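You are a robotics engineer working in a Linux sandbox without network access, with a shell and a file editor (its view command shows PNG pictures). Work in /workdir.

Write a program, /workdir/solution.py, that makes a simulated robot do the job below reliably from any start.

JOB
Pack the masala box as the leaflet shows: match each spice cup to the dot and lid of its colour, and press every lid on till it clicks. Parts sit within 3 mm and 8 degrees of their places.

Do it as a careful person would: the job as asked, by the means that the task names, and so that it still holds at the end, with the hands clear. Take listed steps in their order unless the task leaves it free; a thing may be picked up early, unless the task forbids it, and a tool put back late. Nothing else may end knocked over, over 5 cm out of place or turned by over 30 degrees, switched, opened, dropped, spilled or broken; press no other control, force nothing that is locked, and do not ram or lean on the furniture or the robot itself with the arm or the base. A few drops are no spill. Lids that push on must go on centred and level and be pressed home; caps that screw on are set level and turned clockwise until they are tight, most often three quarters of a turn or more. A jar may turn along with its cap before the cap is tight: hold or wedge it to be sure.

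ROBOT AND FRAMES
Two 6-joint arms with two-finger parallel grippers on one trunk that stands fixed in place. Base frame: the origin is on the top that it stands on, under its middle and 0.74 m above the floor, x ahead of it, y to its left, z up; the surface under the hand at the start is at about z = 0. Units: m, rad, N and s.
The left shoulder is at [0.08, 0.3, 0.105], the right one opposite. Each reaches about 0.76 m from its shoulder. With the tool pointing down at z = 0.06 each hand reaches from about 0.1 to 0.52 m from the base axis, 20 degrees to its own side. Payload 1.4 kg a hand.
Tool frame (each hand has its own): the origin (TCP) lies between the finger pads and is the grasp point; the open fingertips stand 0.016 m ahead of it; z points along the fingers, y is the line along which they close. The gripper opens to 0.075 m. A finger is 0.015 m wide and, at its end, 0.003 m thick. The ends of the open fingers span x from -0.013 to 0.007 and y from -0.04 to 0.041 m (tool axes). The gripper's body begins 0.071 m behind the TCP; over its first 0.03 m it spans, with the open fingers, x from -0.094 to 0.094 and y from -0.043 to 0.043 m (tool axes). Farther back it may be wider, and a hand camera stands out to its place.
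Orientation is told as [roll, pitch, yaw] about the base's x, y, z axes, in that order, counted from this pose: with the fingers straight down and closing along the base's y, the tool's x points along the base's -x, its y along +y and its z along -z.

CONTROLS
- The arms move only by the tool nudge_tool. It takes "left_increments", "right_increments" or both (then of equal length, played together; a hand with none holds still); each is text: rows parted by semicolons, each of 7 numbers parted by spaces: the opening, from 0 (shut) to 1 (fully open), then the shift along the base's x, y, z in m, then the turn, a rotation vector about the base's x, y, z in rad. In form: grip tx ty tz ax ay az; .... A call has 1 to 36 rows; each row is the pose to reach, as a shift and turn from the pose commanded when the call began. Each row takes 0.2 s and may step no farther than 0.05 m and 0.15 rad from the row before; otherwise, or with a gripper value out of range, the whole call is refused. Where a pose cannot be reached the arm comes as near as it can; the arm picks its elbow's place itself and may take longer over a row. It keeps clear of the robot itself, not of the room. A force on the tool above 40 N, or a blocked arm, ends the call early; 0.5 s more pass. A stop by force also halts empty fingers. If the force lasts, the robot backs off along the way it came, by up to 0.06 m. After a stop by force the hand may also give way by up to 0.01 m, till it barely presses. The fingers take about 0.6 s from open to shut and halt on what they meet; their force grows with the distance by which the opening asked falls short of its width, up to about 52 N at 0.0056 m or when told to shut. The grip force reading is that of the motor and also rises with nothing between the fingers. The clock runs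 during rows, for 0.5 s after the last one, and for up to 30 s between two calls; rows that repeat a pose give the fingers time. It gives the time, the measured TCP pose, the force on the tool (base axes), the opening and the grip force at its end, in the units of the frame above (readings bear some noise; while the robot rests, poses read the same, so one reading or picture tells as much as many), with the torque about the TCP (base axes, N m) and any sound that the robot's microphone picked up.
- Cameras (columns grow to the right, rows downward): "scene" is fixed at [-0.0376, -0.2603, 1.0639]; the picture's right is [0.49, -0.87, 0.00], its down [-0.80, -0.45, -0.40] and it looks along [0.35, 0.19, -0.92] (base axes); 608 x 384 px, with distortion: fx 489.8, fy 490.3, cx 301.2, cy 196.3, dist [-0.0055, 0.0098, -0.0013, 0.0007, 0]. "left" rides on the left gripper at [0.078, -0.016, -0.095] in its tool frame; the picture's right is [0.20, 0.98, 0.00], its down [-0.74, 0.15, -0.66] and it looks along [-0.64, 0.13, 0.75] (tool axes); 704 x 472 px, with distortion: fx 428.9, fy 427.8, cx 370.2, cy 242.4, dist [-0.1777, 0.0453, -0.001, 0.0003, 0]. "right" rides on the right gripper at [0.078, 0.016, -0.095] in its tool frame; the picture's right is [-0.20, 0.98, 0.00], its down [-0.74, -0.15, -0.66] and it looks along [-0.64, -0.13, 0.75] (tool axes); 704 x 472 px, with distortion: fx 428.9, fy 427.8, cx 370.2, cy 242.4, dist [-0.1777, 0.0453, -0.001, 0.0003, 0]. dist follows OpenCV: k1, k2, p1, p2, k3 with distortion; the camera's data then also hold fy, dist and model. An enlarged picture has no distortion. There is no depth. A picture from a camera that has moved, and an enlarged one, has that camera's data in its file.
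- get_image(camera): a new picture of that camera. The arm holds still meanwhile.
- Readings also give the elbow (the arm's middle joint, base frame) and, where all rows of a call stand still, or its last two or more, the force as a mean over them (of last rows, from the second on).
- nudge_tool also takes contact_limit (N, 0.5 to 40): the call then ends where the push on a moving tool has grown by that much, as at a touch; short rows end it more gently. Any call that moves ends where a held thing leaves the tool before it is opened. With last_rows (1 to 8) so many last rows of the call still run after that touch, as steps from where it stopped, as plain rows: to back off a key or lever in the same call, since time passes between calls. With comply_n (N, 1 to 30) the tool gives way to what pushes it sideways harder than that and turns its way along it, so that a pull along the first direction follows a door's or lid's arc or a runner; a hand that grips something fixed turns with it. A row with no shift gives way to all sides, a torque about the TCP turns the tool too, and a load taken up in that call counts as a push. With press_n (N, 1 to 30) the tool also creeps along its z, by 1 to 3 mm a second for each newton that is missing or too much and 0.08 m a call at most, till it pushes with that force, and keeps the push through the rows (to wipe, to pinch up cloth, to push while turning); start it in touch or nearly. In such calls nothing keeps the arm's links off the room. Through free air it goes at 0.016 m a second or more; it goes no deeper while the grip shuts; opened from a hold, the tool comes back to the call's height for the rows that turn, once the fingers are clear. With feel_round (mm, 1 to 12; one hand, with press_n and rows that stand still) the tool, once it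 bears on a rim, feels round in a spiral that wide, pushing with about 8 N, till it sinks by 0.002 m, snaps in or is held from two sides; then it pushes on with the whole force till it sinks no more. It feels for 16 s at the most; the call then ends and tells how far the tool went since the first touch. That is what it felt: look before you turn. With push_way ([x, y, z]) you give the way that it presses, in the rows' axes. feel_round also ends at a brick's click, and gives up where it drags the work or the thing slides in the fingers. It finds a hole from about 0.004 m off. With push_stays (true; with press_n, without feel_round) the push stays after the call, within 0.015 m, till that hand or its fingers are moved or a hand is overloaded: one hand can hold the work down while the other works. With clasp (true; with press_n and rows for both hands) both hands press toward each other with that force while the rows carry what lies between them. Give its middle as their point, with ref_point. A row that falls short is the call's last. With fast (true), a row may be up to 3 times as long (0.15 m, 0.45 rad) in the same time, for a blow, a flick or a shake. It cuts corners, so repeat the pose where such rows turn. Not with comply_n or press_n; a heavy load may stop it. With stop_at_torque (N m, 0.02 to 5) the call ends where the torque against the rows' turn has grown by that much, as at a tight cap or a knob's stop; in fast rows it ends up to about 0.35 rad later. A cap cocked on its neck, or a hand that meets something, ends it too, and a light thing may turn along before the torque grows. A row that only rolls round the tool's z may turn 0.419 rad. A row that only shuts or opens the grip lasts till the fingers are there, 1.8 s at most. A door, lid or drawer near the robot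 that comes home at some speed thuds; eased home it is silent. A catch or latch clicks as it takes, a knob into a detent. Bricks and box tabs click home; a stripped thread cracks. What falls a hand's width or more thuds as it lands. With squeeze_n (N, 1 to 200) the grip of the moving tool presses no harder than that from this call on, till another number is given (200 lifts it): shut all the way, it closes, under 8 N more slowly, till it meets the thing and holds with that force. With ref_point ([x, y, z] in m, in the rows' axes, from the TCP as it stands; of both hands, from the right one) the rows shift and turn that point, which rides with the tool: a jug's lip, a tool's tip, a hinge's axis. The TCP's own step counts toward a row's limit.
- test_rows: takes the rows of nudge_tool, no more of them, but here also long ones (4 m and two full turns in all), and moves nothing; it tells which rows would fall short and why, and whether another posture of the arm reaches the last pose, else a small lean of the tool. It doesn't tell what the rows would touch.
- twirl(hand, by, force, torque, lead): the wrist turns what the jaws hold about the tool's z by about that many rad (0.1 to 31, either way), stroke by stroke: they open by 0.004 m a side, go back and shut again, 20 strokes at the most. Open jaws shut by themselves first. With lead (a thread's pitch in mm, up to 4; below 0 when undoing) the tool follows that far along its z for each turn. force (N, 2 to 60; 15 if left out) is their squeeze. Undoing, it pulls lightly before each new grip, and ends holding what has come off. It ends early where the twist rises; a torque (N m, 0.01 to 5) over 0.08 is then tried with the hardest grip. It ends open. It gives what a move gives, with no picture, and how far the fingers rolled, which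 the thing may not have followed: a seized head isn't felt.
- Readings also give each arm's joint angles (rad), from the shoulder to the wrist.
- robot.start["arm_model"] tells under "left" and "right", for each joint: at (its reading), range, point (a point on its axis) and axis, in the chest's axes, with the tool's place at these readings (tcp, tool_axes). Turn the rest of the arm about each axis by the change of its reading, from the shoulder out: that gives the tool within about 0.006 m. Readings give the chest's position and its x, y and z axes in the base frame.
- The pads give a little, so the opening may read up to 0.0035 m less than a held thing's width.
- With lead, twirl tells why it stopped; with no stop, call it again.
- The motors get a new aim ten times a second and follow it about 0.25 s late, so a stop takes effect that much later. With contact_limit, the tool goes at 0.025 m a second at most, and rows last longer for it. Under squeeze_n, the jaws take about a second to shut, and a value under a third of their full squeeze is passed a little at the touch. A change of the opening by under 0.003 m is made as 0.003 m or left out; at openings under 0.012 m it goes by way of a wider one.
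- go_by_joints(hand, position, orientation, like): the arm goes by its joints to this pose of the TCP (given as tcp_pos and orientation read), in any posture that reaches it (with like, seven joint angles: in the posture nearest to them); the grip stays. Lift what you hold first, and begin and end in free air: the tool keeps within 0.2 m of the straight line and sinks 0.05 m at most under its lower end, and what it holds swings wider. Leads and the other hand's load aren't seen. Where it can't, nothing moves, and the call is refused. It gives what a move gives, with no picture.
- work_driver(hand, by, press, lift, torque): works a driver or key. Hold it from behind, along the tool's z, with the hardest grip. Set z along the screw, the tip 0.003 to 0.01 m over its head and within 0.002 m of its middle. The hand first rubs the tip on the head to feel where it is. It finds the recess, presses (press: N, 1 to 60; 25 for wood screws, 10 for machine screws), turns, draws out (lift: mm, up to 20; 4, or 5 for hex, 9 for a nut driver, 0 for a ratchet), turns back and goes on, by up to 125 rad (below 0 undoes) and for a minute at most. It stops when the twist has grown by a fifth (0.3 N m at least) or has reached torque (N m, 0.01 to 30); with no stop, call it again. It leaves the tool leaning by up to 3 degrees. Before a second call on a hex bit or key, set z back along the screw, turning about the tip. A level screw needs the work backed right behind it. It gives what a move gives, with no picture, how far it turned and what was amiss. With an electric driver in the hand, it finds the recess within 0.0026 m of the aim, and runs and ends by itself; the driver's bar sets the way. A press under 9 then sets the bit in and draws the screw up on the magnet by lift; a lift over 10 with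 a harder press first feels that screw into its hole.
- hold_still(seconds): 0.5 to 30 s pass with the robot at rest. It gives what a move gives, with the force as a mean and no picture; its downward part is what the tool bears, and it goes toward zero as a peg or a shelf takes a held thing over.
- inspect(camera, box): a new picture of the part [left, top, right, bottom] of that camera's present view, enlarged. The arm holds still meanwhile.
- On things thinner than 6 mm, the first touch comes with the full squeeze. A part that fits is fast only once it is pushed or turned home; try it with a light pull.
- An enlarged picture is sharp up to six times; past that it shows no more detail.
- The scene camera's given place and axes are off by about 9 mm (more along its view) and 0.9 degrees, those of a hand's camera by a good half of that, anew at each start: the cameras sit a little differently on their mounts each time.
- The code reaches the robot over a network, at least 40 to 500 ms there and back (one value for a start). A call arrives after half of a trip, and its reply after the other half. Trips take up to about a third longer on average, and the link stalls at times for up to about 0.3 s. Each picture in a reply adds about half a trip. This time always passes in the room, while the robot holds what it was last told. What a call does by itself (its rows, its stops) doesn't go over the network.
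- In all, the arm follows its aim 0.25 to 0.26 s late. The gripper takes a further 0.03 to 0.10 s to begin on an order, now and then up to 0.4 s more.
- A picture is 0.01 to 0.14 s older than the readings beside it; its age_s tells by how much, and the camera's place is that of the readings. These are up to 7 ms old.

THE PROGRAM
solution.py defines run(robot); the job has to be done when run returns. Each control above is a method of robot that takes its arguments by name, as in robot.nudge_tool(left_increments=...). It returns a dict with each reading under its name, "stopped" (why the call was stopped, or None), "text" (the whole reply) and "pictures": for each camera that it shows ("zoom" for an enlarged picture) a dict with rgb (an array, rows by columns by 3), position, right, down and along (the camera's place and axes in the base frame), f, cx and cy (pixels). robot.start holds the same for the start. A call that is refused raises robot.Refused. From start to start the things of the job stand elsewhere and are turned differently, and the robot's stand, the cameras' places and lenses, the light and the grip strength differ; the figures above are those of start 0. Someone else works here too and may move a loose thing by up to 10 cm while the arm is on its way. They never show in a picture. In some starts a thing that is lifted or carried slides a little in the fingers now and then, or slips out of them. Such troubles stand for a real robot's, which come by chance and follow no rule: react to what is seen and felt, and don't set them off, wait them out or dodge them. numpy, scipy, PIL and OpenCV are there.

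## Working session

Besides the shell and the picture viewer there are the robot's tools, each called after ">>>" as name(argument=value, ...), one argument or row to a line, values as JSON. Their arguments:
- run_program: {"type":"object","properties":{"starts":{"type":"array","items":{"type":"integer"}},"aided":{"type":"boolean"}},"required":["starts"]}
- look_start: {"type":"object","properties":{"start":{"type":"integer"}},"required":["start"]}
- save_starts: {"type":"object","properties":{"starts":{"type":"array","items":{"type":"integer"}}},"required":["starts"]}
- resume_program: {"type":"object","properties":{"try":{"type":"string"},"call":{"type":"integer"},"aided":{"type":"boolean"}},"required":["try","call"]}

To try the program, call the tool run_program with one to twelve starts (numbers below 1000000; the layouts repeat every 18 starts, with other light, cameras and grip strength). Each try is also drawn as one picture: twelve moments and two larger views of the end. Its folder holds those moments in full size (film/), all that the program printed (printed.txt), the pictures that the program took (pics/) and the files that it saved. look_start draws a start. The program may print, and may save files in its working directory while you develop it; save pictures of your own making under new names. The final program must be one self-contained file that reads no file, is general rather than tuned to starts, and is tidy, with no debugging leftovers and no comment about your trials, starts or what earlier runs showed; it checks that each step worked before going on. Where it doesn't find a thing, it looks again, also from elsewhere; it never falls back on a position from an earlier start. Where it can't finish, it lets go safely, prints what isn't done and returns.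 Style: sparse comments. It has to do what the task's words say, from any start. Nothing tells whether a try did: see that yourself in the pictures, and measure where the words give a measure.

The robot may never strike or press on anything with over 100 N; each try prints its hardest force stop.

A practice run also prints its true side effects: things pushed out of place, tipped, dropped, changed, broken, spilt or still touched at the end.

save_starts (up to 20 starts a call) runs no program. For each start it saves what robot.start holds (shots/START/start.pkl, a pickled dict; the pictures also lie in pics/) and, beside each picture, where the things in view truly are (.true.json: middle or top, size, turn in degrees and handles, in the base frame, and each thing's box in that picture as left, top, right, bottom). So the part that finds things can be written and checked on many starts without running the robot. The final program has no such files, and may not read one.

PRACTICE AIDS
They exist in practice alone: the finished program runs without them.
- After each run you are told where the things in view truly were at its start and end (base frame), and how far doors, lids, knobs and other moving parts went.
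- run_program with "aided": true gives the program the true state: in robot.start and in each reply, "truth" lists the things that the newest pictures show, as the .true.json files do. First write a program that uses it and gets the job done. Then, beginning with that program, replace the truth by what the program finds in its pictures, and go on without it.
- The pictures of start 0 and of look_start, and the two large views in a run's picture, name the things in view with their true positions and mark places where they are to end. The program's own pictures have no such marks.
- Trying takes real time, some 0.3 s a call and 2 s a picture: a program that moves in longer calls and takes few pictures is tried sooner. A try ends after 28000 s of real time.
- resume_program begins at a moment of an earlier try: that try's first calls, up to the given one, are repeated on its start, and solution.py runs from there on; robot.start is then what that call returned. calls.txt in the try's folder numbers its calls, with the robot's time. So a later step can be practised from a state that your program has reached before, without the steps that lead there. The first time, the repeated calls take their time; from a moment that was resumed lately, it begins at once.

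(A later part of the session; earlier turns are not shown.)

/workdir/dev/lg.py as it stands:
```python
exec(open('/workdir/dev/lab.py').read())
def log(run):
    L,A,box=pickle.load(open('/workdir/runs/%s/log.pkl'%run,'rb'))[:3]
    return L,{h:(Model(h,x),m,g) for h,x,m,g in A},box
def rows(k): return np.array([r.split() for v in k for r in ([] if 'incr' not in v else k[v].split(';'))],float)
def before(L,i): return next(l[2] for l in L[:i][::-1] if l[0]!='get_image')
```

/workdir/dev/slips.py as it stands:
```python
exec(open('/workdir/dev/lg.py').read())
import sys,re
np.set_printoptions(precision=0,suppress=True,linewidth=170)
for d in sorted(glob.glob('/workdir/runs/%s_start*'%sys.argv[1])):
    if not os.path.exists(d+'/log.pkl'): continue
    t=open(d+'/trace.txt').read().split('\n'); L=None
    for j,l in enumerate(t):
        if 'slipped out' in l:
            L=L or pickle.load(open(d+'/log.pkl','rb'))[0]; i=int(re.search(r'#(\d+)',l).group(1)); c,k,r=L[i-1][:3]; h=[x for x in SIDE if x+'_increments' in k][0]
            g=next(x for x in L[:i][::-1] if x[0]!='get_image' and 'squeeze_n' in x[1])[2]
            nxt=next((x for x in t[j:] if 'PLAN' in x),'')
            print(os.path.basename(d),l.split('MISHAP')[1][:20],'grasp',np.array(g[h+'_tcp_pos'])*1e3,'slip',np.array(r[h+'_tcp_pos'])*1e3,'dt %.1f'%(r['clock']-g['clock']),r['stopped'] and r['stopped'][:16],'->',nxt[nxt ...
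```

>>> run_program(
  starts=[432,435,436,437,438,439,440,441,442,443,444,445],
)

```text
start 432: the program ran to its end; ended at 711 s after 478 calls; force stops 0; side effects: none; picture: runs/039_start432/film.png
truly, at the start (base frame, m): turmeric cup middle [0.495, 0.119, 0.03], turned -111.0 degrees; chilli cup middle [0.354, 0.342, 0.026], turned 5.0 degrees; fennel cup middle [0.303, 0.238, 0.03], turned 50.0 degrees; salt cup middle [0.402, 0.075, 0.03], turned 14.0 degrees; mustard cup middle [0.534, 0.294, 0.03], turned -78.0 degrees; cumin cup middle [0.486, 0.22, 0.03], turned 98.0 degrees; coriander cup middle [0.205, 0.335, 0.025], turned 128.0 degrees; spice spoon middle [0.271, -0.43, 0.059], turned -90.0 degrees; spice cup lid middle [0.265, -0.07, 0.025], turned -90.0 degrees; spice cup lid middle [0.223, 0.141, 0.025], turned -78.0 degrees; spice cup lid middle [0.26, -0.21, 0.025], turned -131.0 degrees; spice cup lid middle [0.214, -0.405, 0.024], turned -172.0 degrees; spice cup lid middle [0.32, 0.093, 0.025], turned -172.0 degrees; spice cup lid middle [0.214, 0.237, 0.024], turned 101.0 degrees; spice cup lid middle [0.265, 0.018, 0.025], turned -90.0 degrees; masala box lid middle [0.428, -0.35, 0.042], turned -90.0 degrees
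truly, at the end (base frame, m): turmeric cup middle [0.432, -0.07, 0.034], turned -133.0 degrees; chilli cup middle [0.431, -0.133, 0.034], turned -104.0 degrees; fennel cup middle [0.486, -0.102, 0.034], turned -20.0 degrees; salt cup middle [0.487, -0.038, 0.034], turned -2.0 degrees; mustard cup middle [0.431, -0.006, 0.034], turned -148.0 degrees; cumin cup middle [0.377, -0.037, 0.034], turned 98.0 degrees; coriander cup middle [0.377, -0.101, 0.034], turned -39.0 degrees; spice spoon middle [0.432, -0.192, 0.063], turned -90.0 degrees; spice cup lid middle [0.432, -0.07, 0.058], turned -107.0 degrees; spice cup lid middle [0.431, -0.133, 0.058], turned -123.0 degrees; spice cup lid middle [0.486, -0.102, 0.058], turned -82.0 degrees; spice cup lid middle [0.487, -0.038, 0.058], turned -24.0 degrees; spice cup lid middle [0.431, -0.006, 0.058], turned 170.0 degrees; spice cup lid middle [0.377, -0.037, 0.058], turned -67.0 degrees; spice cup lid middle [0.377, -0.101, 0.058], turned -114.0 degrees; masala box lid middle [0.431, -0.07, 0.073], turned -49.0 degrees
 171.5 #90 MISHAP ('cup', 'green') it slipped out of the fingers
 447.3 #281 MISHAP ('lid', 'green') it slipped out of the fingers
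 491.6 #311 MISHAP ('lid', 'white') the robot is in its own way
 711.2 end cpu 109 pics 110 calls 458 packed 16

start 435: the program ran to its end; ended at 753 s after 461 calls; force stops 0; side effects: none; picture: runs/039_start435/film.png
truly, at the start (base frame, m): turmeric cup middle [0.495, 0.15, 0.03], turned -90.0 degrees; chilli cup middle [0.204, 0.387, 0.025], turned 92.0 degrees; fennel cup middle [0.549, 0.316, 0.027], turned -167.0 degrees; salt cup middle [0.4, 0.15, 0.03], turned -90.0 degrees; mustard cup middle [0.285, 0.379, 0.03], turned -77.0 degrees; cumin cup middle [0.408, 0.375, 0.03], turned -87.0 degrees; coriander cup middle [0.4, 0.24, 0.03], turned -90.0 degrees; spice spoon middle [0.271, -0.38, 0.059], turned -90.0 degrees; spice cup lid middle [0.265, -0.02, 0.025], turned -90.0 degrees; spice cup lid middle [0.206, 0.181, 0.021], turned 60.0 degrees; spice cup lid middle [0.244, -0.258, 0.025], turned 78.0 degrees; spice cup lid middle [0.21, -0.39, 0.022], turned -18.0 degrees; spice cup lid middle [0.374, -0.208, 0.025], turned -79.0 degrees; spice cup lid middle [0.305, 0.236, 0.025], turned -95.0 degrees; spice cup lid middle [0.207, 0.089, 0.021], turned -10.0 degrees; masala box lid middle [0.409, -0.399, 0.042], turned 94.0 degrees
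truly, at the end (base frame, m): turmeric cup middle [0.431, -0.018, 0.034], turned -113.0 degrees; chilli cup middle [0.431, -0.081, 0.034], turned -83.0 degrees; fennel cup middle [0.486, -0.05, 0.034], turned 72.0 degrees; salt cup middle [0.487, 0.013, 0.034], turned -86.0 degrees; mustard cup middle [0.432, 0.045, 0.034], turned -166.0 degrees; cumin cup middle [0.377, 0.013, 0.034], turned -103.0 degrees; coriander cup middle [0.377, -0.049, 0.034], turned -80.0 degrees; spice spoon middle [0.432, -0.139, 0.063], turned -89.0 degrees; spice cup lid middle [0.431, -0.018, 0.058], turned -107.0 degrees; spice cup lid middle [0.431, -0.081, 0.058], turned 19.0 degrees; spice cup lid middle [0.486, -0.05, 0.058], turned 113.0 degrees; spice cup lid middle [0.487, 0.013, 0.058], turned 141.0 degrees; spice cup lid middle [0.432, 0.045, 0.058], turned -54.0 degrees; spice cup lid middle [0.377, 0.013, 0.058], turned -121.0 degrees; spice cup lid middle [0.377, -0.049, 0.058], turned -22.0 degrees; masala box lid middle [0.431, -0.019, 0.073], turned 147.0 degrees
 752.6 end cpu 93 pics 102 calls 444 packed 16

start 436: the program ran to its end; ended at 666 s after 491 calls; force stops 0; side effects: none; picture: runs/039_start436/film.png
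truly, at the start (base frame, m): turmeric cup middle [0.479, 0.091, 0.03], turned -170.0 degrees; chilli cup middle [0.421, 0.327, 0.03], turned -94.0 degrees; fennel cup middle [0.495, 0.19, 0.03], turned -90.0 degrees; salt cup middle [0.4, 0.1, 0.03], turned -90.0 degrees; mustard cup middle [0.528, 0.259, 0.03], turned 8.0 degrees; cumin cup middle [0.298, 0.157, 0.03], turned 89.0 degrees; coriander cup middle [0.21, 0.106, 0.027], turned 121.0 degrees; spice spoon middle [0.271, -0.43, 0.059], turned -90.0 degrees; spice cup lid middle [0.267, -0.047, 0.025], turned -93.0 degrees; spice cup lid middle [0.401, 0.19, 0.025], turned -44.0 degrees; spice cup lid middle [0.214, -0.241, 0.023], turned -160.0 degrees; spice cup lid middle [0.262, -0.373, 0.025], turned 5.0 degrees; spice cup lid middle [0.265, -0.16, 0.025], turned -90.0 degrees; spice cup lid middle [0.273, 0.336, 0.024], turned -58.0 degrees; spice cup lid middle [0.206, 0.239, 0.021], turned 20.0 degrees; masala box lid middle [0.463, -0.449, 0.04], turned -162.0 degrees
truly, at the end (base frame, m): turmeric cup middle [0.432, -0.069, 0.034], turned -146.0 degrees; chilli cup middle [0.431, -0.132, 0.034], turned -159.0 degrees; cumin cup middle [0.378, -0.037, 0.034], turned 112.0 degrees; coriander cup middle [0.377, -0.1, 0.034], turned 151.0 degrees; spice spoon middle [0.431, -0.191, 0.063], turned -90.0 degrees; spice cup lid middle [0.432, -0.069, 0.058], turned -112.0 degrees; spice cup lid middle [0.431, -0.132, 0.058], turned -110.0 degrees; spice cup lid middle [0.486, -0.102, 0.058], turned -9.0 degrees; spice cup lid middle [0.486, -0.038, 0.058], turned 117.0 degrees; spice cup lid middle [0.431, -0.006, 0.058], turned -86.0 degrees; spice cup lid middle [0.378, -0.037, 0.058],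 turned -119.0 degrees; spice cup lid middle [0.377, -0.1, 0.058], turned -21.0 degrees; masala box lid middle [0.431, -0.07, 0.073], turned -109.0 degrees; spice parts board middle [0.38, -0.07, 0.017], turned -90.0 degrees
 666.3 end cpu 92 pics 112 calls 472 packed 16

start 437: the program ran to its end; ended at 689 s after 445 calls; force stops 0; side effects: none; picture: runs/039_start437/film.png
truly, at the start (base frame, m): turmeric cup middle [0.495, 0.05, 0.03], turned -90.0 degrees; chilli cup middle [0.433, 0.257, 0.03], turned -50.0 degrees; fennel cup middle [0.204, 0.113, 0.025], turned -141.0 degrees; salt cup middle [0.413, 0.056, 0.03], turned 115.0 degrees; mustard cup middle [0.538, 0.256, 0.03], turned 5.0 degrees; cumin cup middle [0.319, 0.122, 0.03], turned 107.0 degrees; coriander cup middle [0.4, 0.14, 0.03], turned -90.0 degrees; spice spoon middle [0.271, -0.48, 0.059], turned -90.0 degrees; spice cup lid middle [0.265, -0.12, 0.025], turned -90.0 degrees; spice cup lid middle [0.503, 0.16, 0.025], turned -16.0 degrees; spice cup lid middle [0.265, -0.3, 0.025], turned -90.0 degrees; spice cup lid middle [0.21, -0.521, 0.019], turned 91.0 degrees; spice cup lid middle [0.265, -0.21, 0.025], turned -90.0 degrees; spice cup lid middle [0.247, 0.208, 0.025], turned -89.0 degrees; spice cup lid middle [0.278, -0.011, 0.025], turned 100.0 degrees; masala box lid middle [0.428, -0.4, 0.042], turned -90.0 degrees
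truly, at the end (base frame, m): turmeric cup middle [0.431, -0.119, 0.034], turned -106.0 degrees; chilli cup middle [0.432, -0.184, 0.034], turned -116.0 degrees; fennel cup middle [0.486, -0.152, 0.034], turned 168.0 degrees; salt cup middle [0.487, -0.089, 0.034], turned 116.0 degrees; mustard cup middle [0.432, -0.058, 0.034], turned -64.0 degrees; cumin cup middle [0.377, -0.089, 0.034], turned 42.0 degrees; coriander cup middle [0.377, -0.152, 0.034], turned -118.0 degrees; spice spoon middle [0.431, -0.241, 0.063], turned -90.0 degrees; spice cup lid middle [0.431, -0.119, 0.058], turned -110.0 degrees; spice cup lid middle [0.432, -0.184, 0.058], turned -62.0 degrees; spice cup lid middle [0.486, -0.152, 0.058], turned -57.0 degrees; spice cup lid middle [0.487, -0.089, 0.058], turned 175.0 degrees; spice cup lid middle [0.432, -0.058, 0.058], turned -80.0 degrees; spice cup lid middle [0.377, -0.089, 0.058], turned -133.0 degrees; spice cup lid middle [0.377, -0.152, 0.058], turned 71.0 degrees; masala box lid middle [0.431, -0.12, 0.073], turned -48.0 degrees
 688.9 end cpu 103 pics 103 calls 427 packed 16

start 438: the program ran to its end; ended at 757 s after 462 calls; force stops 0; side effects: none; picture: runs/039_start438/film.png
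truly, at the start (base frame, m): turmeric cup middle [0.445, 0.05, 0.03], turned -90.0 degrees; chilli cup middle [0.35, 0.23, 0.03], turned -90.0 degrees; fennel cup middle [0.445, 0.14, 0.03], turned -90.0 degrees; salt cup middle [0.35, 0.05, 0.03], turned -90.0 degrees; mustard cup middle [0.456, 0.275, 0.03], turned -141.0 degrees; cumin cup middle [0.255, 0.05, 0.03], turned -90.0 degrees; coriander cup middle [0.377, 0.157, 0.03], turned 97.0 degrees; spice spoon middle [0.221, -0.48, 0.059], turned -90.0 degrees; spice cup lid middle [0.215, -0.12, 0.025], turned -90.0 degrees; spice cup lid middle [0.217, 0.135, 0.025], turned 106.0 degrees; spice cup lid middle [0.215, -0.3, 0.025], turned -90.0 degrees; spice cup lid middle [0.222, -0.384, 0.025], turned 8.0 degrees; spice cup lid middle [0.217, -0.199, 0.025], turned 77.0 degrees; spice cup lid middle [0.242, 0.272, 0.025], turned 124.0 degrees; spice cup lid middle [0.159, -0.014, 0.022], turned -32.0 degrees; masala box lid middle [0.378, -0.4, 0.042], turned -90.0 degrees
truly, at the end (base frame, m): turmeric cup middle [0.381, -0.119, 0.034], turned -110.0 degrees; chilli cup middle [0.381, -0.182, 0.034], turned -144.0 degrees; fennel cup middle [0.436, -0.152, 0.034], turned 122.0 degrees; salt cup middle [0.435, -0.087, 0.034], turned -102.0 degrees; mustard cup middle [0.38, -0.056, 0.034], turned 155.0 degrees; cumin cup middle [0.326, -0.089, 0.034], turned -44.0 degrees; coriander cup middle [0.326, -0.152, 0.034], turned 72.0 degrees; spice spoon middle [0.381, -0.241, 0.063], turned -90.0 degrees; spice cup lid middle [0.381, -0.119, 0.058], turned -110.0 degrees; spice cup lid middle [0.381, -0.182, 0.058], turned 56.0 degrees; spice cup lid middle [0.436, -0.152, 0.058], turned -38.0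 degrees; spice cup lid middle [0.435, -0.087, 0.058], turned 83.0 degrees; spice cup lid middle [0.38, -0.056, 0.058], turned 91.0 degrees; spice cup lid middle [0.326, -0.089, 0.058], turned 55.0 degrees; masala box lid middle [0.381, -0.12, 0.073], turned -44.0 degrees; spice parts board middle [0.33, -0.12, 0.017], turned -90.0 degrees
 756.7 end cpu 101 pics 105 calls 445 packed 16

start 439: the program ran to its end; ended at 681 s after 498 calls; force stops 0; side effects: none; picture: runs/039_start439/film.png
truly, at the start (base frame, m): turmeric cup middle [0.495, 0.0, 0.03], turned -90.0 degrees; chilli cup middle [0.356, 0.226, 0.03], turned -2.0 degrees; fennel cup middle [0.52, 0.136, 0.03], turned 75.0 degrees; salt cup middle [0.412, -0.01, 0.03], turned -163.0 degrees; mustard cup middle [0.533, 0.246, 0.025], turned 22.0 degrees; cumin cup middle [0.224, 0.064, 0.03], turned 1.0 degrees; coriander cup middle [0.207, 0.192, 0.026], turned 95.0 degrees; spice cup lid middle [0.207, -0.162, 0.021], turned -47.0 degrees; spice cup lid middle [0.304, 0.124, 0.025], turned 171.0 degrees; spice cup lid middle [0.231, -0.407, 0.025], turned 28.0 degrees; spice cup lid middle [0.207, -0.496, 0.021], turned -98.0 degrees; spice cup lid middle [0.215, -0.269, 0.024], turned -64.0 degrees; spice cup lid middle [0.411, 0.095, 0.025], turned 22.0 degrees; spice cup lid middle [0.209, -0.021, 0.022], turned 16.0 degrees; masala box lid middle [0.456, -0.546, 0.04], turned 24.0 degrees; masala box middle [0.43, -0.184, 0.032], turned -90.0 degrees
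truly, at the end (base frame, m): turmeric cup middle [0.432, -0.169, 0.034], turned -105.0 degrees; chilli cup middle [0.432, -0.232, 0.034], turned -21.0 degrees; fennel cup middle [0.486, -0.202, 0.034], turned -23.0 degrees; salt cup middle [0.487, -0.139, 0.034], turned -162.0 degrees; mustard cup middle [0.432, -0.106, 0.034], turned -19.0 degrees; spice spoon middle [0.431, -0.291, 0.063], turned -90.0 degrees; spice cup lid middle [0.432, -0.169, 0.058], turned -55.0 degrees; spice cup lid middle [0.432, -0.232, 0.058], turned 120.0 degrees; spice cup lid middle [0.486, -0.202, 0.058], turned 87.0 degrees; spice cup lid middle [0.487, -0.139, 0.058], turned -16.0 degrees; spice cup lid middle [0.432, -0.106, 0.058], turned -1.0 degrees; spice cup lid middle [0.378, -0.138, 0.058], turned 1.0 degrees; spice cup lid middle [0.377, -0.2, 0.058], turned -7.0 degrees; masala box lid middle [0.431, -0.17, 0.073], turned 76.0 degrees; spice parts board middle [0.38, -0.17, 0.017], turned -90.0 degrees; masala box middle [0.431, -0.184, 0.032], turned -90.0 degrees
 680.8 end cpu 92 pics 111 calls 479 packed 16

start 440: the program ran to its end; ended at 663 s after 437 calls; force stops 0; side effects: none; picture: runs/039_start440/film.png
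truly, at the start (base frame, m): turmeric cup middle [0.495, 0.4, 0.03], turned -90.0 degrees; chilli cup middle [0.4, 0.58, 0.03], turned -90.0 degrees; fennel cup middle [0.495, 0.49, 0.03], turned -90.0 degrees; salt cup middle [0.4, 0.4, 0.03], turned -90.0 degrees; mustard cup middle [0.495, 0.58, 0.03], turned -90.0 degrees; cumin cup middle [0.203, 0.509, 0.025], turned 76.0 degrees; coriander cup middle [0.407, 0.51, 0.03], turned 5.0 degrees; spice spoon middle [0.271, -0.13, 0.059], turned -90.0 degrees; spice cup lid middle [0.249, 0.291, 0.025], turned 49.0 degrees; spice cup lid middle [0.313, 0.478, 0.025], turned -172.0 degrees; spice cup lid middle [0.265, 0.05, 0.025], turned -90.0 degrees; spice cup lid middle [0.228, -0.029, 0.025], turned 1.0 degrees; spice cup lid middle [0.273, 0.151, 0.025], turned 83.0 degrees; spice cup lid middle [0.313, 0.588, 0.025], turned -98.0 degrees; spice cup lid middle [0.207, 0.398, 0.021], turned 80.0 degrees; masala box lid middle [0.448, -0.119, 0.042], turned 6.0 degrees
truly, at the end (base frame, m): turmeric cup middle [0.432, 0.231, 0.034], turned -114.0 degrees; chilli cup middle [0.431, 0.166, 0.034], turned 131.0 degrees; fennel cup middle [0.486, 0.198, 0.034], turned -127.0 degrees; salt cup middle [0.487, 0.26, 0.034], turned -61.0 degrees; mustard cup middle [0.433, 0.293, 0.034], turned 166.0 degrees; cumin cup middle [0.378, 0.262, 0.034], turned 134.0 degrees; spice spoon middle [0.432, 0.108, 0.063], turned -90.0 degrees; spice cup lid middle [0.432, 0.231, 0.058], turned 20.0 degrees; spice cup lid middle [0.431, 0.166, 0.058], turned 133.0 degrees; spice cup lid middle [0.486, 0.198, 0.058], turned -52.0 degrees; spice cup lid middle [0.487, 0.26, 0.058], turned 61.0 degrees; spice cup lid middle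 [0.433, 0.293, 0.058], turned 116.0 degrees; spice cup lid middle [0.378, 0.262, 0.058], turned -155.0 degrees; spice cup lid middle [0.378, 0.199, 0.058], turned 67.0 degrees; masala box lid middle [0.432, 0.23, 0.073], turned 43.0 degrees; ghee pot middle [0.205, -0.625, 0.021], turned -90.0 degrees
 290.8 #160 MISHAP ('cup', 'blue') it is not where it was
 300.0 #165 MISHAP ('cup', 'blue') it is not where it was
 662.9 end cpu 117 pics 107 calls 421 packed 16

start 441: the program ran to its end; ended at 759 s after 427 calls; force stops 0; side effects: none; picture: runs/039_start441/film.png
truly, at the start (base frame, m): turmeric cup middle [0.445, 0.15, 0.03], turned -90.0 degrees; chilli cup middle [0.35, 0.33, 0.03], turned -90.0 degrees; fennel cup middle [0.468, 0.241, 0.03], turned 73.0 degrees; salt cup middle [0.363, 0.202, 0.03], turned 140.0 degrees; mustard cup middle [0.445, 0.33, 0.03], turned -90.0 degrees; cumin cup middle [0.255, 0.15, 0.03], turned -90.0 degrees; coriander cup middle [0.193, 0.358, 0.03], turned -86.0 degrees; spice spoon middle [0.221, -0.38, 0.059], turned -90.0 degrees; spice cup lid middle [0.215, -0.02, 0.025], turned -90.0 degrees; spice cup lid middle [0.225, 0.223, 0.025], turned 1.0 degrees; spice cup lid middle [0.189, -0.21, 0.025], turned -83.0 degrees; spice cup lid middle [0.208, -0.307, 0.025], turned -48.0 degrees; spice cup lid middle [0.232, -0.126, 0.025], turned 5.0 degrees; spice cup lid middle [0.267, 0.327, 0.025], turned 0.0 degrees; spice cup lid middle [0.178, 0.149, 0.025], turned -175.0 degrees; masala box lid middle [0.449, -0.371, 0.039], turned -179.0 degrees
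truly, at the end (base frame, m): turmeric cup middle [0.382, -0.02, 0.034], turned -125.0 degrees; chilli cup middle [0.382, -0.083, 0.034], turned -177.0 degrees; fennel cup middle [0.436, -0.052, 0.034], turned 67.0 degrees; salt cup middle [0.436, 0.012, 0.034], turned -169.0 degrees; mustard cup middle [0.381, 0.043, 0.034], turned -164.0 degrees; cumin cup middle [0.326, 0.011, 0.034], turned -60.0 degrees; coriander cup middle [0.326, -0.051, 0.034], turned -145.0 degrees; spice spoon middle [0.381, -0.141, 0.063], turned -89.0 degrees; spice cup lid middle [0.382, -0.02, 0.058], turned -71.0 degrees; spice cup lid middle [0.382, -0.083, 0.058], turned -53.0 degrees; spice cup lid middle [0.436, -0.052, 0.058], turned -54.0 degrees; spice cup lid middle [0.436, 0.012, 0.058], turned 75.0 degrees; spice cup lid middle [0.381, 0.043, 0.058], turned 34.0 degrees; spice cup lid middle [0.326, 0.011, 0.058], turned -54.0 degrees; spice cup lid middle [0.326, -0.051, 0.058], turned 152.0 degrees; masala box lid middle [0.381, -0.02, 0.073], turned -127.0 degrees
 758.5 end cpu 89 pics 99 calls 411 packed 16

start 442: the program ran to its end; ended at 707 s after 455 calls; force stops 0; side effects: none; picture: runs/039_start442/film.png
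truly, at the start (base frame, m): turmeric cup middle [0.505, 0.017, 0.03], turned 8.0 degrees; chilli cup middle [0.206, 0.113, 0.026], turned -101.0 degrees; fennel cup middle [0.479, 0.122, 0.03], turned 81.0 degrees; salt cup middle [0.4, 0.0, 0.03], turned -90.0 degrees; mustard cup middle [0.514, 0.209, 0.03], turned 149.0 degrees; cumin cup middle [0.236, 0.008, 0.03], turned -42.0 degrees; coriander cup middle [0.377, 0.171, 0.03], turned 35.0 degrees; spice spoon middle [0.271, -0.53, 0.059], turned -90.0 degrees; spice cup lid middle [0.265, -0.17, 0.025], turned -90.0 degrees; spice cup lid middle [0.37, 0.073, 0.025], turned 9.0 degrees; spice cup lid middle [0.258, -0.368, 0.025], turned 0.0 degrees; spice cup lid middle [0.276, -0.456, 0.025], turned -46.0 degrees; spice cup lid middle [0.245, 0.243, 0.021], turned 98.0 degrees; spice cup lid middle [0.325, -0.017, 0.025], turned 98.0 degrees; masala box lid middle [0.451, -0.535, 0.041], turned 175.0 degrees; masala box middle [0.43, -0.184, 0.032], turned -90.0 degrees
truly, at the end (base frame, m): turmeric cup middle [0.432, -0.171, 0.034], turned -7.0 degrees; chilli cup middle [0.432, -0.233, 0.034], turned -67.0 degrees; fennel cup middle [0.486, -0.203, 0.034], turned -15.0 degrees; salt cup middle [0.487, -0.14, 0.034], turned -90.0 degrees; mustard cup middle [0.433, -0.108, 0.034], turned 82.0 degrees; cumin cup middle [0.377, -0.139, 0.034], turned -105.0 degrees; coriander cup middle [0.377, -0.202, 0.034], turned 7.0 degrees; spice spoon middle [0.431, -0.291, 0.063], turned -89.0 degrees; spice cup lid middle [0.432, -0.171, 0.058], turned -100.0 degrees; spice cup lid middle [0.432, -0.233, 0.058], turned -30.0 degrees; spice cup lid middle [0.486, -0.203, 0.058], turned 33.0 degrees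; spice cup lid middle [0.487, -0.14, 0.058], turned 0.0 degrees; spice cup lid middle [0.433, -0.108, 0.058], turned -75.0 degrees; spice cup lid middle [0.377, -0.139, 0.058], turned 91.0 degrees; spice cup lid middle [0.377, -0.202, 0.058], turned 71.0 degrees; masala box lid middle [0.431, -0.17, 0.073], turned -135.0 degrees
 706.9 end cpu 102 pics 108 calls 438 packed 16

start 443: the program ran to its end; ended at 672 s after 471 calls; force stops 0; side effects: none; picture: runs/039_start443/film.png
truly, at the start (base frame, m): chilli cup middle [0.397, 0.227, 0.03], turned 17.0 degrees; fennel cup middle [0.484, 0.094, 0.03], turned -180.0 degrees; salt cup middle [0.4, 0.0, 0.03], turned -90.0 degrees; mustard cup middle [0.521, 0.19, 0.03], turned -159.0 degrees; cumin cup middle [0.305, 0.0, 0.03], turned -90.0 degrees; coriander cup middle [0.403, 0.076, 0.03], turned -97.0 degrees; spice spoon middle [0.271, -0.53, 0.059], turned -90.0 degrees; spice cup lid middle [0.259, -0.13, 0.025], turned 52.0 degrees; spice cup lid middle [0.29, 0.122, 0.025], turned -118.0 degrees; spice cup lid middle [0.32, -0.352, 0.025], turned 178.0 degrees; spice cup lid middle [0.214, -0.482, 0.023], turned -81.0 degrees; spice cup lid middle [0.229, -0.31, 0.025], turned 90.0 degrees; spice cup lid middle [0.224, 0.224, 0.021], turned 48.0 degrees; spice cup lid middle [0.209, -0.017, 0.022], turned 115.0 degrees; masala box lid middle [0.45, -0.548, 0.041], turned -158.0 degrees; masala box middle [0.43, -0.184, 0.032], turned -90.0 degrees
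truly, at the end (base frame, m): turmeric cup middle [0.432, -0.169, 0.034], turned -106.0 degrees; chilli cup middle [0.432, -0.233, 0.034], turned -32.0 degrees; salt cup middle [0.486, -0.138, 0.034], turned -92.0 degrees; cumin cup middle [0.377, -0.137, 0.034], turned -145.0 degrees; coriander cup middle [0.376, -0.2, 0.034], turned -138.0 degrees; spice spoon middle [0.431, -0.29, 0.063], turned -90.0 degrees; spice cup lid middle [0.432, -0.169, 0.058], turned 30.0 degrees; spice cup lid middle [0.432, -0.233, 0.058], turned -170.0 degrees; spice cup lid middle [0.486, -0.138, 0.058], turned -17.0 degrees; spice cup lid middle [0.432, -0.107, 0.058], turned 153.0 degrees; spice cup lid middle [0.377, -0.137, 0.058], turned 45.0 degrees; spice cup lid middle [0.376, -0.2, 0.058], turned 71.0 degrees; masala box lid middle [0.431, -0.17, 0.073], turned -106.0 degrees; spice parts board middle [0.38, -0.17, 0.017], turned -90.0 degrees; masala box middle [0.431, -0.184, 0.032], turned -90.0 degrees
 671.9 end cpu 99 pics 106 calls 453 packed 16

start 444: the program ran to its end; ended at 741 s after 479 calls; force stops 0; side effects: none; picture: runs/039_start444/film.png
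truly, at the start (base frame, m): turmeric cup middle [0.495, 0.0, 0.03], turned -90.0 degrees; chilli cup middle [0.422, 0.171, 0.03], turned 161.0 degrees; fennel cup middle [0.505, 0.123, 0.03], turned -10.0 degrees; salt cup middle [0.405, -0.013, 0.03], turned -141.0 degrees; mustard cup middle [0.516, 0.246, 0.025], turned 116.0 degrees; cumin cup middle [0.305, 0.0, 0.03], turned -90.0 degrees; coriander cup middle [0.425, 0.094, 0.03], turned 91.0 degrees; spice spoon middle [0.271, -0.53, 0.059], turned -90.0 degrees; spice cup lid middle [0.235, -0.18, 0.025], turned 1.0 degrees; spice cup lid middle [0.229, 0.105, 0.025], turned 101.0 degrees; spice cup lid middle [0.265, -0.35, 0.025], turned -90.0 degrees; spice cup lid middle [0.249, -0.435, 0.025], turned 114.0 degrees; spice cup lid middle [0.221, -0.27, 0.025], turned 115.0 degrees; spice cup lid middle [0.289, 0.224, 0.025], turned -167.0 degrees; spice cup lid middle [0.208, -0.098, 0.022], turned -103.0 degrees; masala box lid middle [0.427, -0.531, 0.042], turned 80.0 degrees
truly, at the end (base frame, m): turmeric cup middle [0.432, -0.17, 0.034], turned -106.0 degrees; chilli cup middle [0.431, -0.234, 0.034], turned 157.0 degrees; mustard cup middle [0.432, -0.108, 0.034], turned 45.0 degrees; cumin cup middle [0.377, -0.138, 0.034], turned -145.0 degrees; coriander cup middle [0.377, -0.202, 0.034], turned 72.0 degrees; spice spoon middle [0.431, -0.292, 0.063], turned -89.0 degrees; spice cup lid middle [0.432, -0.17, 0.058], turned -17.0 degrees; spice cup lid middle [0.431, -0.234, 0.058], turned 45.0 degrees; spice cup lid middle [0.486, -0.202, 0.058], turned -59.0 degrees; spice cup lid middle [0.486, -0.138, 0.058], turned 161.0 degrees; spice cup lid middle [0.432, -0.108, 0.058],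 turned 165.0 degrees; spice cup lid middle [0.377, -0.138, 0.058], turned 146.0 degrees; spice cup lid middle [0.377, -0.202, 0.058], turned -119.0 degrees; masala box lid middle [0.431, -0.17, 0.073], turned 133.0 degrees; spice parts board middle [0.38, -0.17, 0.017], turned -90.0 degrees; masala box middle [0.431, -0.184, 0.032], turned -90.0 degrees
 740.7 end cpu 99 pics 111 calls 460 packed 16

start 445: the program ran to its end; ended at 690 s after 463 calls; force stops 0; side effects: none; picture: runs/039_start445/film.png
truly, at the start (base frame, m): turmeric cup middle [0.495, 0.0, 0.03], turned -90.0 degrees; chilli cup middle [0.364, 0.169, 0.03], turned 25.0 degrees; fennel cup middle [0.495, 0.09, 0.03], turned -90.0 degrees; salt cup middle [0.414, -0.02, 0.03], turned -139.0 degrees; mustard cup middle [0.449, 0.177, 0.03], turned -75.0 degrees; cumin cup middle [0.235, 0.016, 0.03], turned 11.0 degrees; coriander cup middle [0.235, 0.145, 0.03], turned 32.0 degrees; spice cup lid middle [0.265, -0.17, 0.025], turned -90.0 degrees; spice cup lid middle [0.535, 0.234, 0.02], turned -112.0 degrees; spice cup lid middle [0.265, -0.35, 0.025], turned -90.0 degrees; spice cup lid middle [0.307, -0.43, 0.025], turned 172.0 degrees; spice cup lid middle [0.287, -0.265, 0.025], turned 91.0 degrees; spice cup lid middle [0.236, 0.242, 0.02], turned -100.0 degrees; spice cup lid middle [0.231, -0.077, 0.025], turned -22.0 degrees; masala box lid middle [0.468, -0.523, 0.041], turned -95.0 degrees; masala box middle [0.43, -0.184, 0.032], turned -90.0 degrees
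truly, at the end (base frame, m): turmeric cup middle [0.431, -0.17, 0.034], turned -105.0 degrees; chilli cup middle [0.431, -0.232, 0.034], turned 56.0 degrees; salt cup middle [0.486, -0.139, 0.034], turned -137.0 degrees; mustard cup middle [0.432, -0.106, 0.034], turned -126.0 degrees; cumin cup middle [0.377, -0.138, 0.034], turned -52.0 degrees; coriander cup middle [0.377, -0.201, 0.034], turned 23.0 degrees; spice spoon middle [0.431, -0.291, 0.063], turned -90.0 degrees; spice cup lid middle [0.431, -0.17, 0.058], turned -103.0 degrees; spice cup lid middle [0.431, -0.232, 0.058], turned 166.0 degrees; spice cup lid middle [0.486, -0.202, 0.058], turned -64.0 degrees; spice cup lid middle [0.486, -0.139, 0.058], turned -141.0 degrees; spice cup lid middle [0.432, -0.106, 0.058], turned 108.0 degrees; spice cup lid middle [0.377, -0.138, 0.058], turned -120.0 degrees; spice cup lid middle [0.377, -0.201, 0.058], turned -56.0 degrees; masala box lid middle [0.431, -0.17, 0.073], turned -48.0 degrees; spice parts board middle [0.38, -0.17, 0.017], turned -90.0 degrees
 224.7 #132 MISHAP ('cup', 'black') it is not where it was
 689.7 end cpu 98 pics 107 calls 445 packed 16
```

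```bash
cd /workdir; sed -i "s#if not os.path.exists(d+'/log.pkl'): continue#if not (os.path.exists(d+'/log.pkl') and os.path.exists(d+'/trace.txt')): continue#" dev/slips.py; python dev/slips.py '0*' | cut -c1-200; for r in 039_start440 039_start445; do echo == $r; grep -n -B3 -A5 "MISHAP" runs/$r/trace.txt | cut -c1-170; done; grep -n -B5 -A6 "own way" runs/039_start432/trace.txt | cut -c1-170
```

```text
013_start15  ('cup', 'white') it grasp [398.  -0.  43.] slip [420. -29. 109.] dt 3.1 stopped in row 5 ->  [410.6  -8.1  11.4] t1 0.7 righ []
018_start43  ('cup', 'black') it grasp [529. 257.  45.] slip [528. 259. 123.] dt 4.4 stopped in row 5 ->  [518.  246.1  11.5] t20 2.0 lef []
018_start49  ('cup', 'green') it grasp [495.  95.  41.] slip [474.  89. 107.] dt 4.5 stopped in row 4 ->  [500.1  91.5  10. ] t1 3.3 righ []
019_start54  ('cover', None) it  grasp [ 427. -350.   66.] slip [ 426. -349.  155.] dt 3.8 stopped in row 4 ->  [ 419.6 -350.5   13.7] t0 0.2 r []
019_start55  ('cup', 'black') it grasp [540. 231.  39.] slip [539. 196. 112.] dt 5.3 stopped in row 5 ->  [546.9 226.6  10.3] t2 3.7 left []
019_start57  ('lid', 'blue') it  grasp [302. 235.  40.] slip [360. 122. 114.] dt 4.5 stopped in row 9 ->  [344.7 174.2  12. ] t0 1.2 left []
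019_start59  ('cup', 'red') it s grasp [163.  32.  39.] slip [179.  26. 122.] dt 3.8 stopped in row 5 ->  [92.8  8.1  2.1] t2 1.8 right [ []
019_start66  ('cup', 'black') it grasp [514. 252.  38.] slip [511. 118. 117.] dt 4.6 stopped in row 1 ->  [492.3 149.1  12.6] t2 2.4 left []
019_start71  ('cup', 'red') it s grasp [367. 316.  54.] slip [372. 306. 119.] dt 4.7 stopped in row 4 ->  [349.5 309.9  12.9] t0 2.1 left []
019_start71  ('cup', 'blue') it  grasp [297.  89.  51.] slip [307.  73. 118.] dt 5.4 stopped in row 4 ->  [286.5 105.2  12.8] t1 0.8 righ []
020_start103  ('cup', 'blue') it  grasp [238.  12.  47.] slip [245.   5. 112.] dt 3.3 stopped in row 4 ->  [243.3  16.4  12.8] t0 0.6 righ []
020_start107  ('cup', 'red') it s grasp [367. 316.  54.] slip [375. 307. 120.] dt 3.5 stopped in row 4 ->  [358.6 311.   13.5] t1 2.2 left []
020_start107  ('cover', None) it  grasp [ 450. -448.   69.] slip [ 480. -336.  185.] dt 4.6 stopped in row 1 ->  [ 453.1 -364.    12.8] t0 0.1 r ['heard: thud']
020_start109  ('cover', None) it  grasp [ 429. -447.   67.] slip [ 431. -437.  154.] dt 3.9 stopped in row 5 ->  [ 436.9 -448.6   12.2] t0 0.2 r []
020_start112  ('cup', 'blue') it  grasp [296. 156.  45.] slip [321. 117. 110.] dt 3.8 stopped in row 5 ->  [291.6 154.9  12.8] t0 0.9 left []
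030_start303  ('cup', 'green') it grasp [475. 158.  43.] slip [387.  87. 115.] dt 5.1 stopped in row 8 ->  [453.5 122.    9.4] t3 1.6 righ []
030_start303  ('cup', 'green') it grasp [444. 119.  46.] slip [461.  54. 111.] dt 4.9 stopped in row 6 ->  [443.1 105.8  12.3] t2 1.8 righ []
030_start304  ('cup', 'green') it grasp [550. 202.  42.] slip [525. 156. 122.] dt 4.5 stopped in row 6 ->  [572.3 204.8  12. ] t7 4.6 left []
030_start305  ('lid', 'blue') it  grasp [284. 323.  45.] slip [380. 189. 127.] dt 6.3 stopped in row 1 ->  [341.6 240.9  13.2] t0 1.2 left []
030_start306  ('cover', None) it  grasp [ 427. -349.   66.] slip [ 430. -348.  155.] dt 3.6 stopped in row 5 ->  [ 423.9 -350.4   12.6] t0 0.2 r []
030_start311  ('lid', 'blue') it  grasp [245. 204.  44.] slip [324.  90. 115.] dt 4.7 stopped in row 9 ->  [293.5 138.7  12.6] t0 1.8 righ []
035_start406  ('lid', 'orange') i grasp [333. -33.  42.] slip [332. -34.  58.] dt 1.2 None ->  [328.3 -16.3  12.1] t0 1.4 righ []
035_start407  ('cup', 'black') it grasp [520. 191.  42.] slip [519. 153. 113.] dt 4.4 stopped in row 5 ->  [525.7 185.7  11.2] t2 3.4 left []
036_start413  ('cup', 'green') it grasp [131. -64.  41.] slip [132. -64. 123.] dt 3.0 stopped in row 4 ->  [ 336.2 -245.5   11.8] t0 0.7 r []
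036_start418  ('cup', 'black') it grasp [527. 260.  44.] slip [526. 246. 107.] dt 3.6 stopped in row 4 ->  [520.7 260.4  11.1] t0 0.8 left []
038_start428  ('lid', 'red') it s grasp [239. 186.  50.] slip [231. 160. 136.] dt 3.5 stopped in row 4 ->  [233.4 174.5  13. ] t0 1.9 righ []
039_start432  ('cup', 'green') it grasp [303. 237.  46.] slip [299. 215. 118.] dt 3.3 stopped in row 4 ->  [299.8 235.6  12.2] t2 3.7 righ []
039_start432  ('lid', 'green') it grasp [ 257. -208.   42.] slip [ 260. -208.  128.] dt 2.8 stopped in row 4 ->  [ 253.9 -211.7   13.3] t0 1.5 r []
== 039_start440
81- 283.4 #156 SITS ('cup', 'black') q0.58 s0.86 p0.40 [ 0.4 -0.9 -0.4] tilt [-0.1 -0.1 -0. ]
82- 285.5 PLAN ('cup', 'blue') [208.2 511.    8.9] t23 0.5 left [13.  0. 35.] None
83- 290.8 #160 observe ('cup', 'blue') None
84: 290.8 #160 MISHAP ('cup', 'blue') it is not where it was
85- 296.8 box q0.69 s1.00 p0.63 6 [-0.9 -1.2 -2.8 -0.  -0.2 -0.3]
86- 296.8 PLAN ('cup', 'blue') [296.8 552.3   7.6] t1 0.4 left [13.  0. 47.] None
87- 300.0 #165 observe ('cup', 'blue') None
88: 300.0 #165 MISHAP ('cup', 'blue') it is not where it was
89- 306.9 box q0.69 s1.00 p0.65 6 [-1.4 -1.3  0.1 -0.2 -0.7 -0.1]
90- 311.4 #170 observe ('cup', 'blue') ('q0.48 s0.52 p0.25', [148.6, 524.9, 10.4], 10)
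91- 311.4 PLAN ('cup', 'blue') [148.6 524.9  10.4] t10 0.4 left [13.  0. 69.] None
92- 317.3 #172 observe ('cup', 'blue') ('q0.52 s0.83 p0.33', [141.8, 523.7, 0.9], 2)
93- 317.3 PLAN ('cup', 'blue') [141.2 524.1   0.9] t0 0.4 left [13.  0. 70.] None
== 039_start445
62- 216.5 #128 SITS ('cup', 'white') q0.54 s0.94 p0.38 [-0.4 -0.4  0.1] tilt [ 0.   0.1 -0. ]
63- 218.7 PLAN ('cup', 'black') [456.5 178.3  12.6] t1 3.4 left [ 32.   0. -17.] None
64- 224.7 #132 observe ('cup', 'black') None
65: 224.7 #132 MISHAP ('cup', 'black') it is not where it was
66- 230.2 box q0.69 s1.00 p0.65 7 [ 0.3 -1.   6.  -1.2  1.8 -1. ]
67- 234.3 #137 observe ('cup', 'black') ('q0.58 s1.00 p0.58', [507.7, 127.1, 11.0], 2)
68- 234.3 PLAN ('cup', 'black') [507.7 127.1  11. ] t2 3.0 left [ 32.   0. -21.] None
69- 238.1 #139 observe ('cup', 'black') ('q0.54 s1.00 p0.42', [506.3, 126.0, 10.0], 2)
70- 244.1 #143   settled [ 0.3  0.5 -0.6] [-1.5 -2.2 -4.5]
171- 478.7 #303 {'press_n': 28, 'push_way': [0, 0, -1]} None ['heard: snap'] [-1.9 -1.  27.6] w 13.2 34.7
172- 484.4 box q0.52 s0.31 p1.36 8 [ 3.3  2.4 -4.8  1.1 -1.5  0.7]
173- 484.4 #308 SITS ('lid', 'green') q0.59 s0.97 p0.57 [ 0.1 -0.1  0.3] tilt [-1.   0.4 -0. ]
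174- 484.4 PLAN ('lid', 'white') [ 212.5 -405.8   12.9] t23 2.0 right [20.  0.  9.] None
175- 491.6 #311 observe ('lid', 'white') ('q0.77 s0.82 p0.77', [210.1, -405.6, 11.2], 23)
176: 491.6 #311 MISHAP ('lid', 'white') the robot is in its own way
177- 499.4 box q0.66 s0.51 p0.36 5 [ 2.4  2.1 -0.6  0.6 -0.7 -0.2]
178- 499.4 PLAN ('lid', 'white') [ 210.1 -405.6   11.2] t23 2.2 right [  20.    0. -112.] None
179- 506.7 #318 observe ('lid', 'white') ('q0.76 s0.96 p0.92', [210.4, -403.7, 10.2], 23)
180- 510.9 #320   settled [ 0.3 -0.3  0.9] [ 0.5  2.3 -2. ]
181- 512.8 #321 {'squeeze_n': 40} None [] [-1.2 -0.3  3.3] w 13.9 32.1
182- 514.0 #323 load lid q0.68 s0.77 p0.61 pt [ 0.7 -0.1 -0.3] lean [19.8  0.2] w 13.9
```

```bash
cd /workdir; cat dev/x_drop.py | head -60; ls runs | grep 021
```

```text
# experiment: let the spoon fall, then photograph it
def _exp(self):
    rng=np.random.default_rng(int(self.link.reply['left_tcp_pos'][0]*1e4)); name=('spoon',None); w=self.world; _NOW[0]=name
    plan=self.take(name); arm=plan.arm; a=rng.uniform(-.3,1.8); d=rng.choice([0,.01,.03,.06,.1])
    T=lifted(arm.T,.035); arm.glide(T); arm.load=None
    arm.glide(shift(d*np.cos(a),d*np.sin(a),0)@T); arm.grip(.04); arm.grip(.04); p=np.r_[arm.T[:2,3],BOARD]
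    for dist,slant,turn in ((.26,.45,0),(.26,.45,.8),(.26,.45,-.8),(.18,.5,0),(.33,.6,.4)):
        w.surveyed=False; self.look(*self.viewpoint(p,dist,slant,turn))
    self.link.robot.inspect(camera=arm.hand,box=[200,60,540,290])
    _pickle.dump((w.loose,self.origin),open('loose.pkl','wb'))
Job.pack_all=_exp
021_start0
021_start10
021_start2
021_start21
021_start26
021_start37
021_start5
021_start8
```

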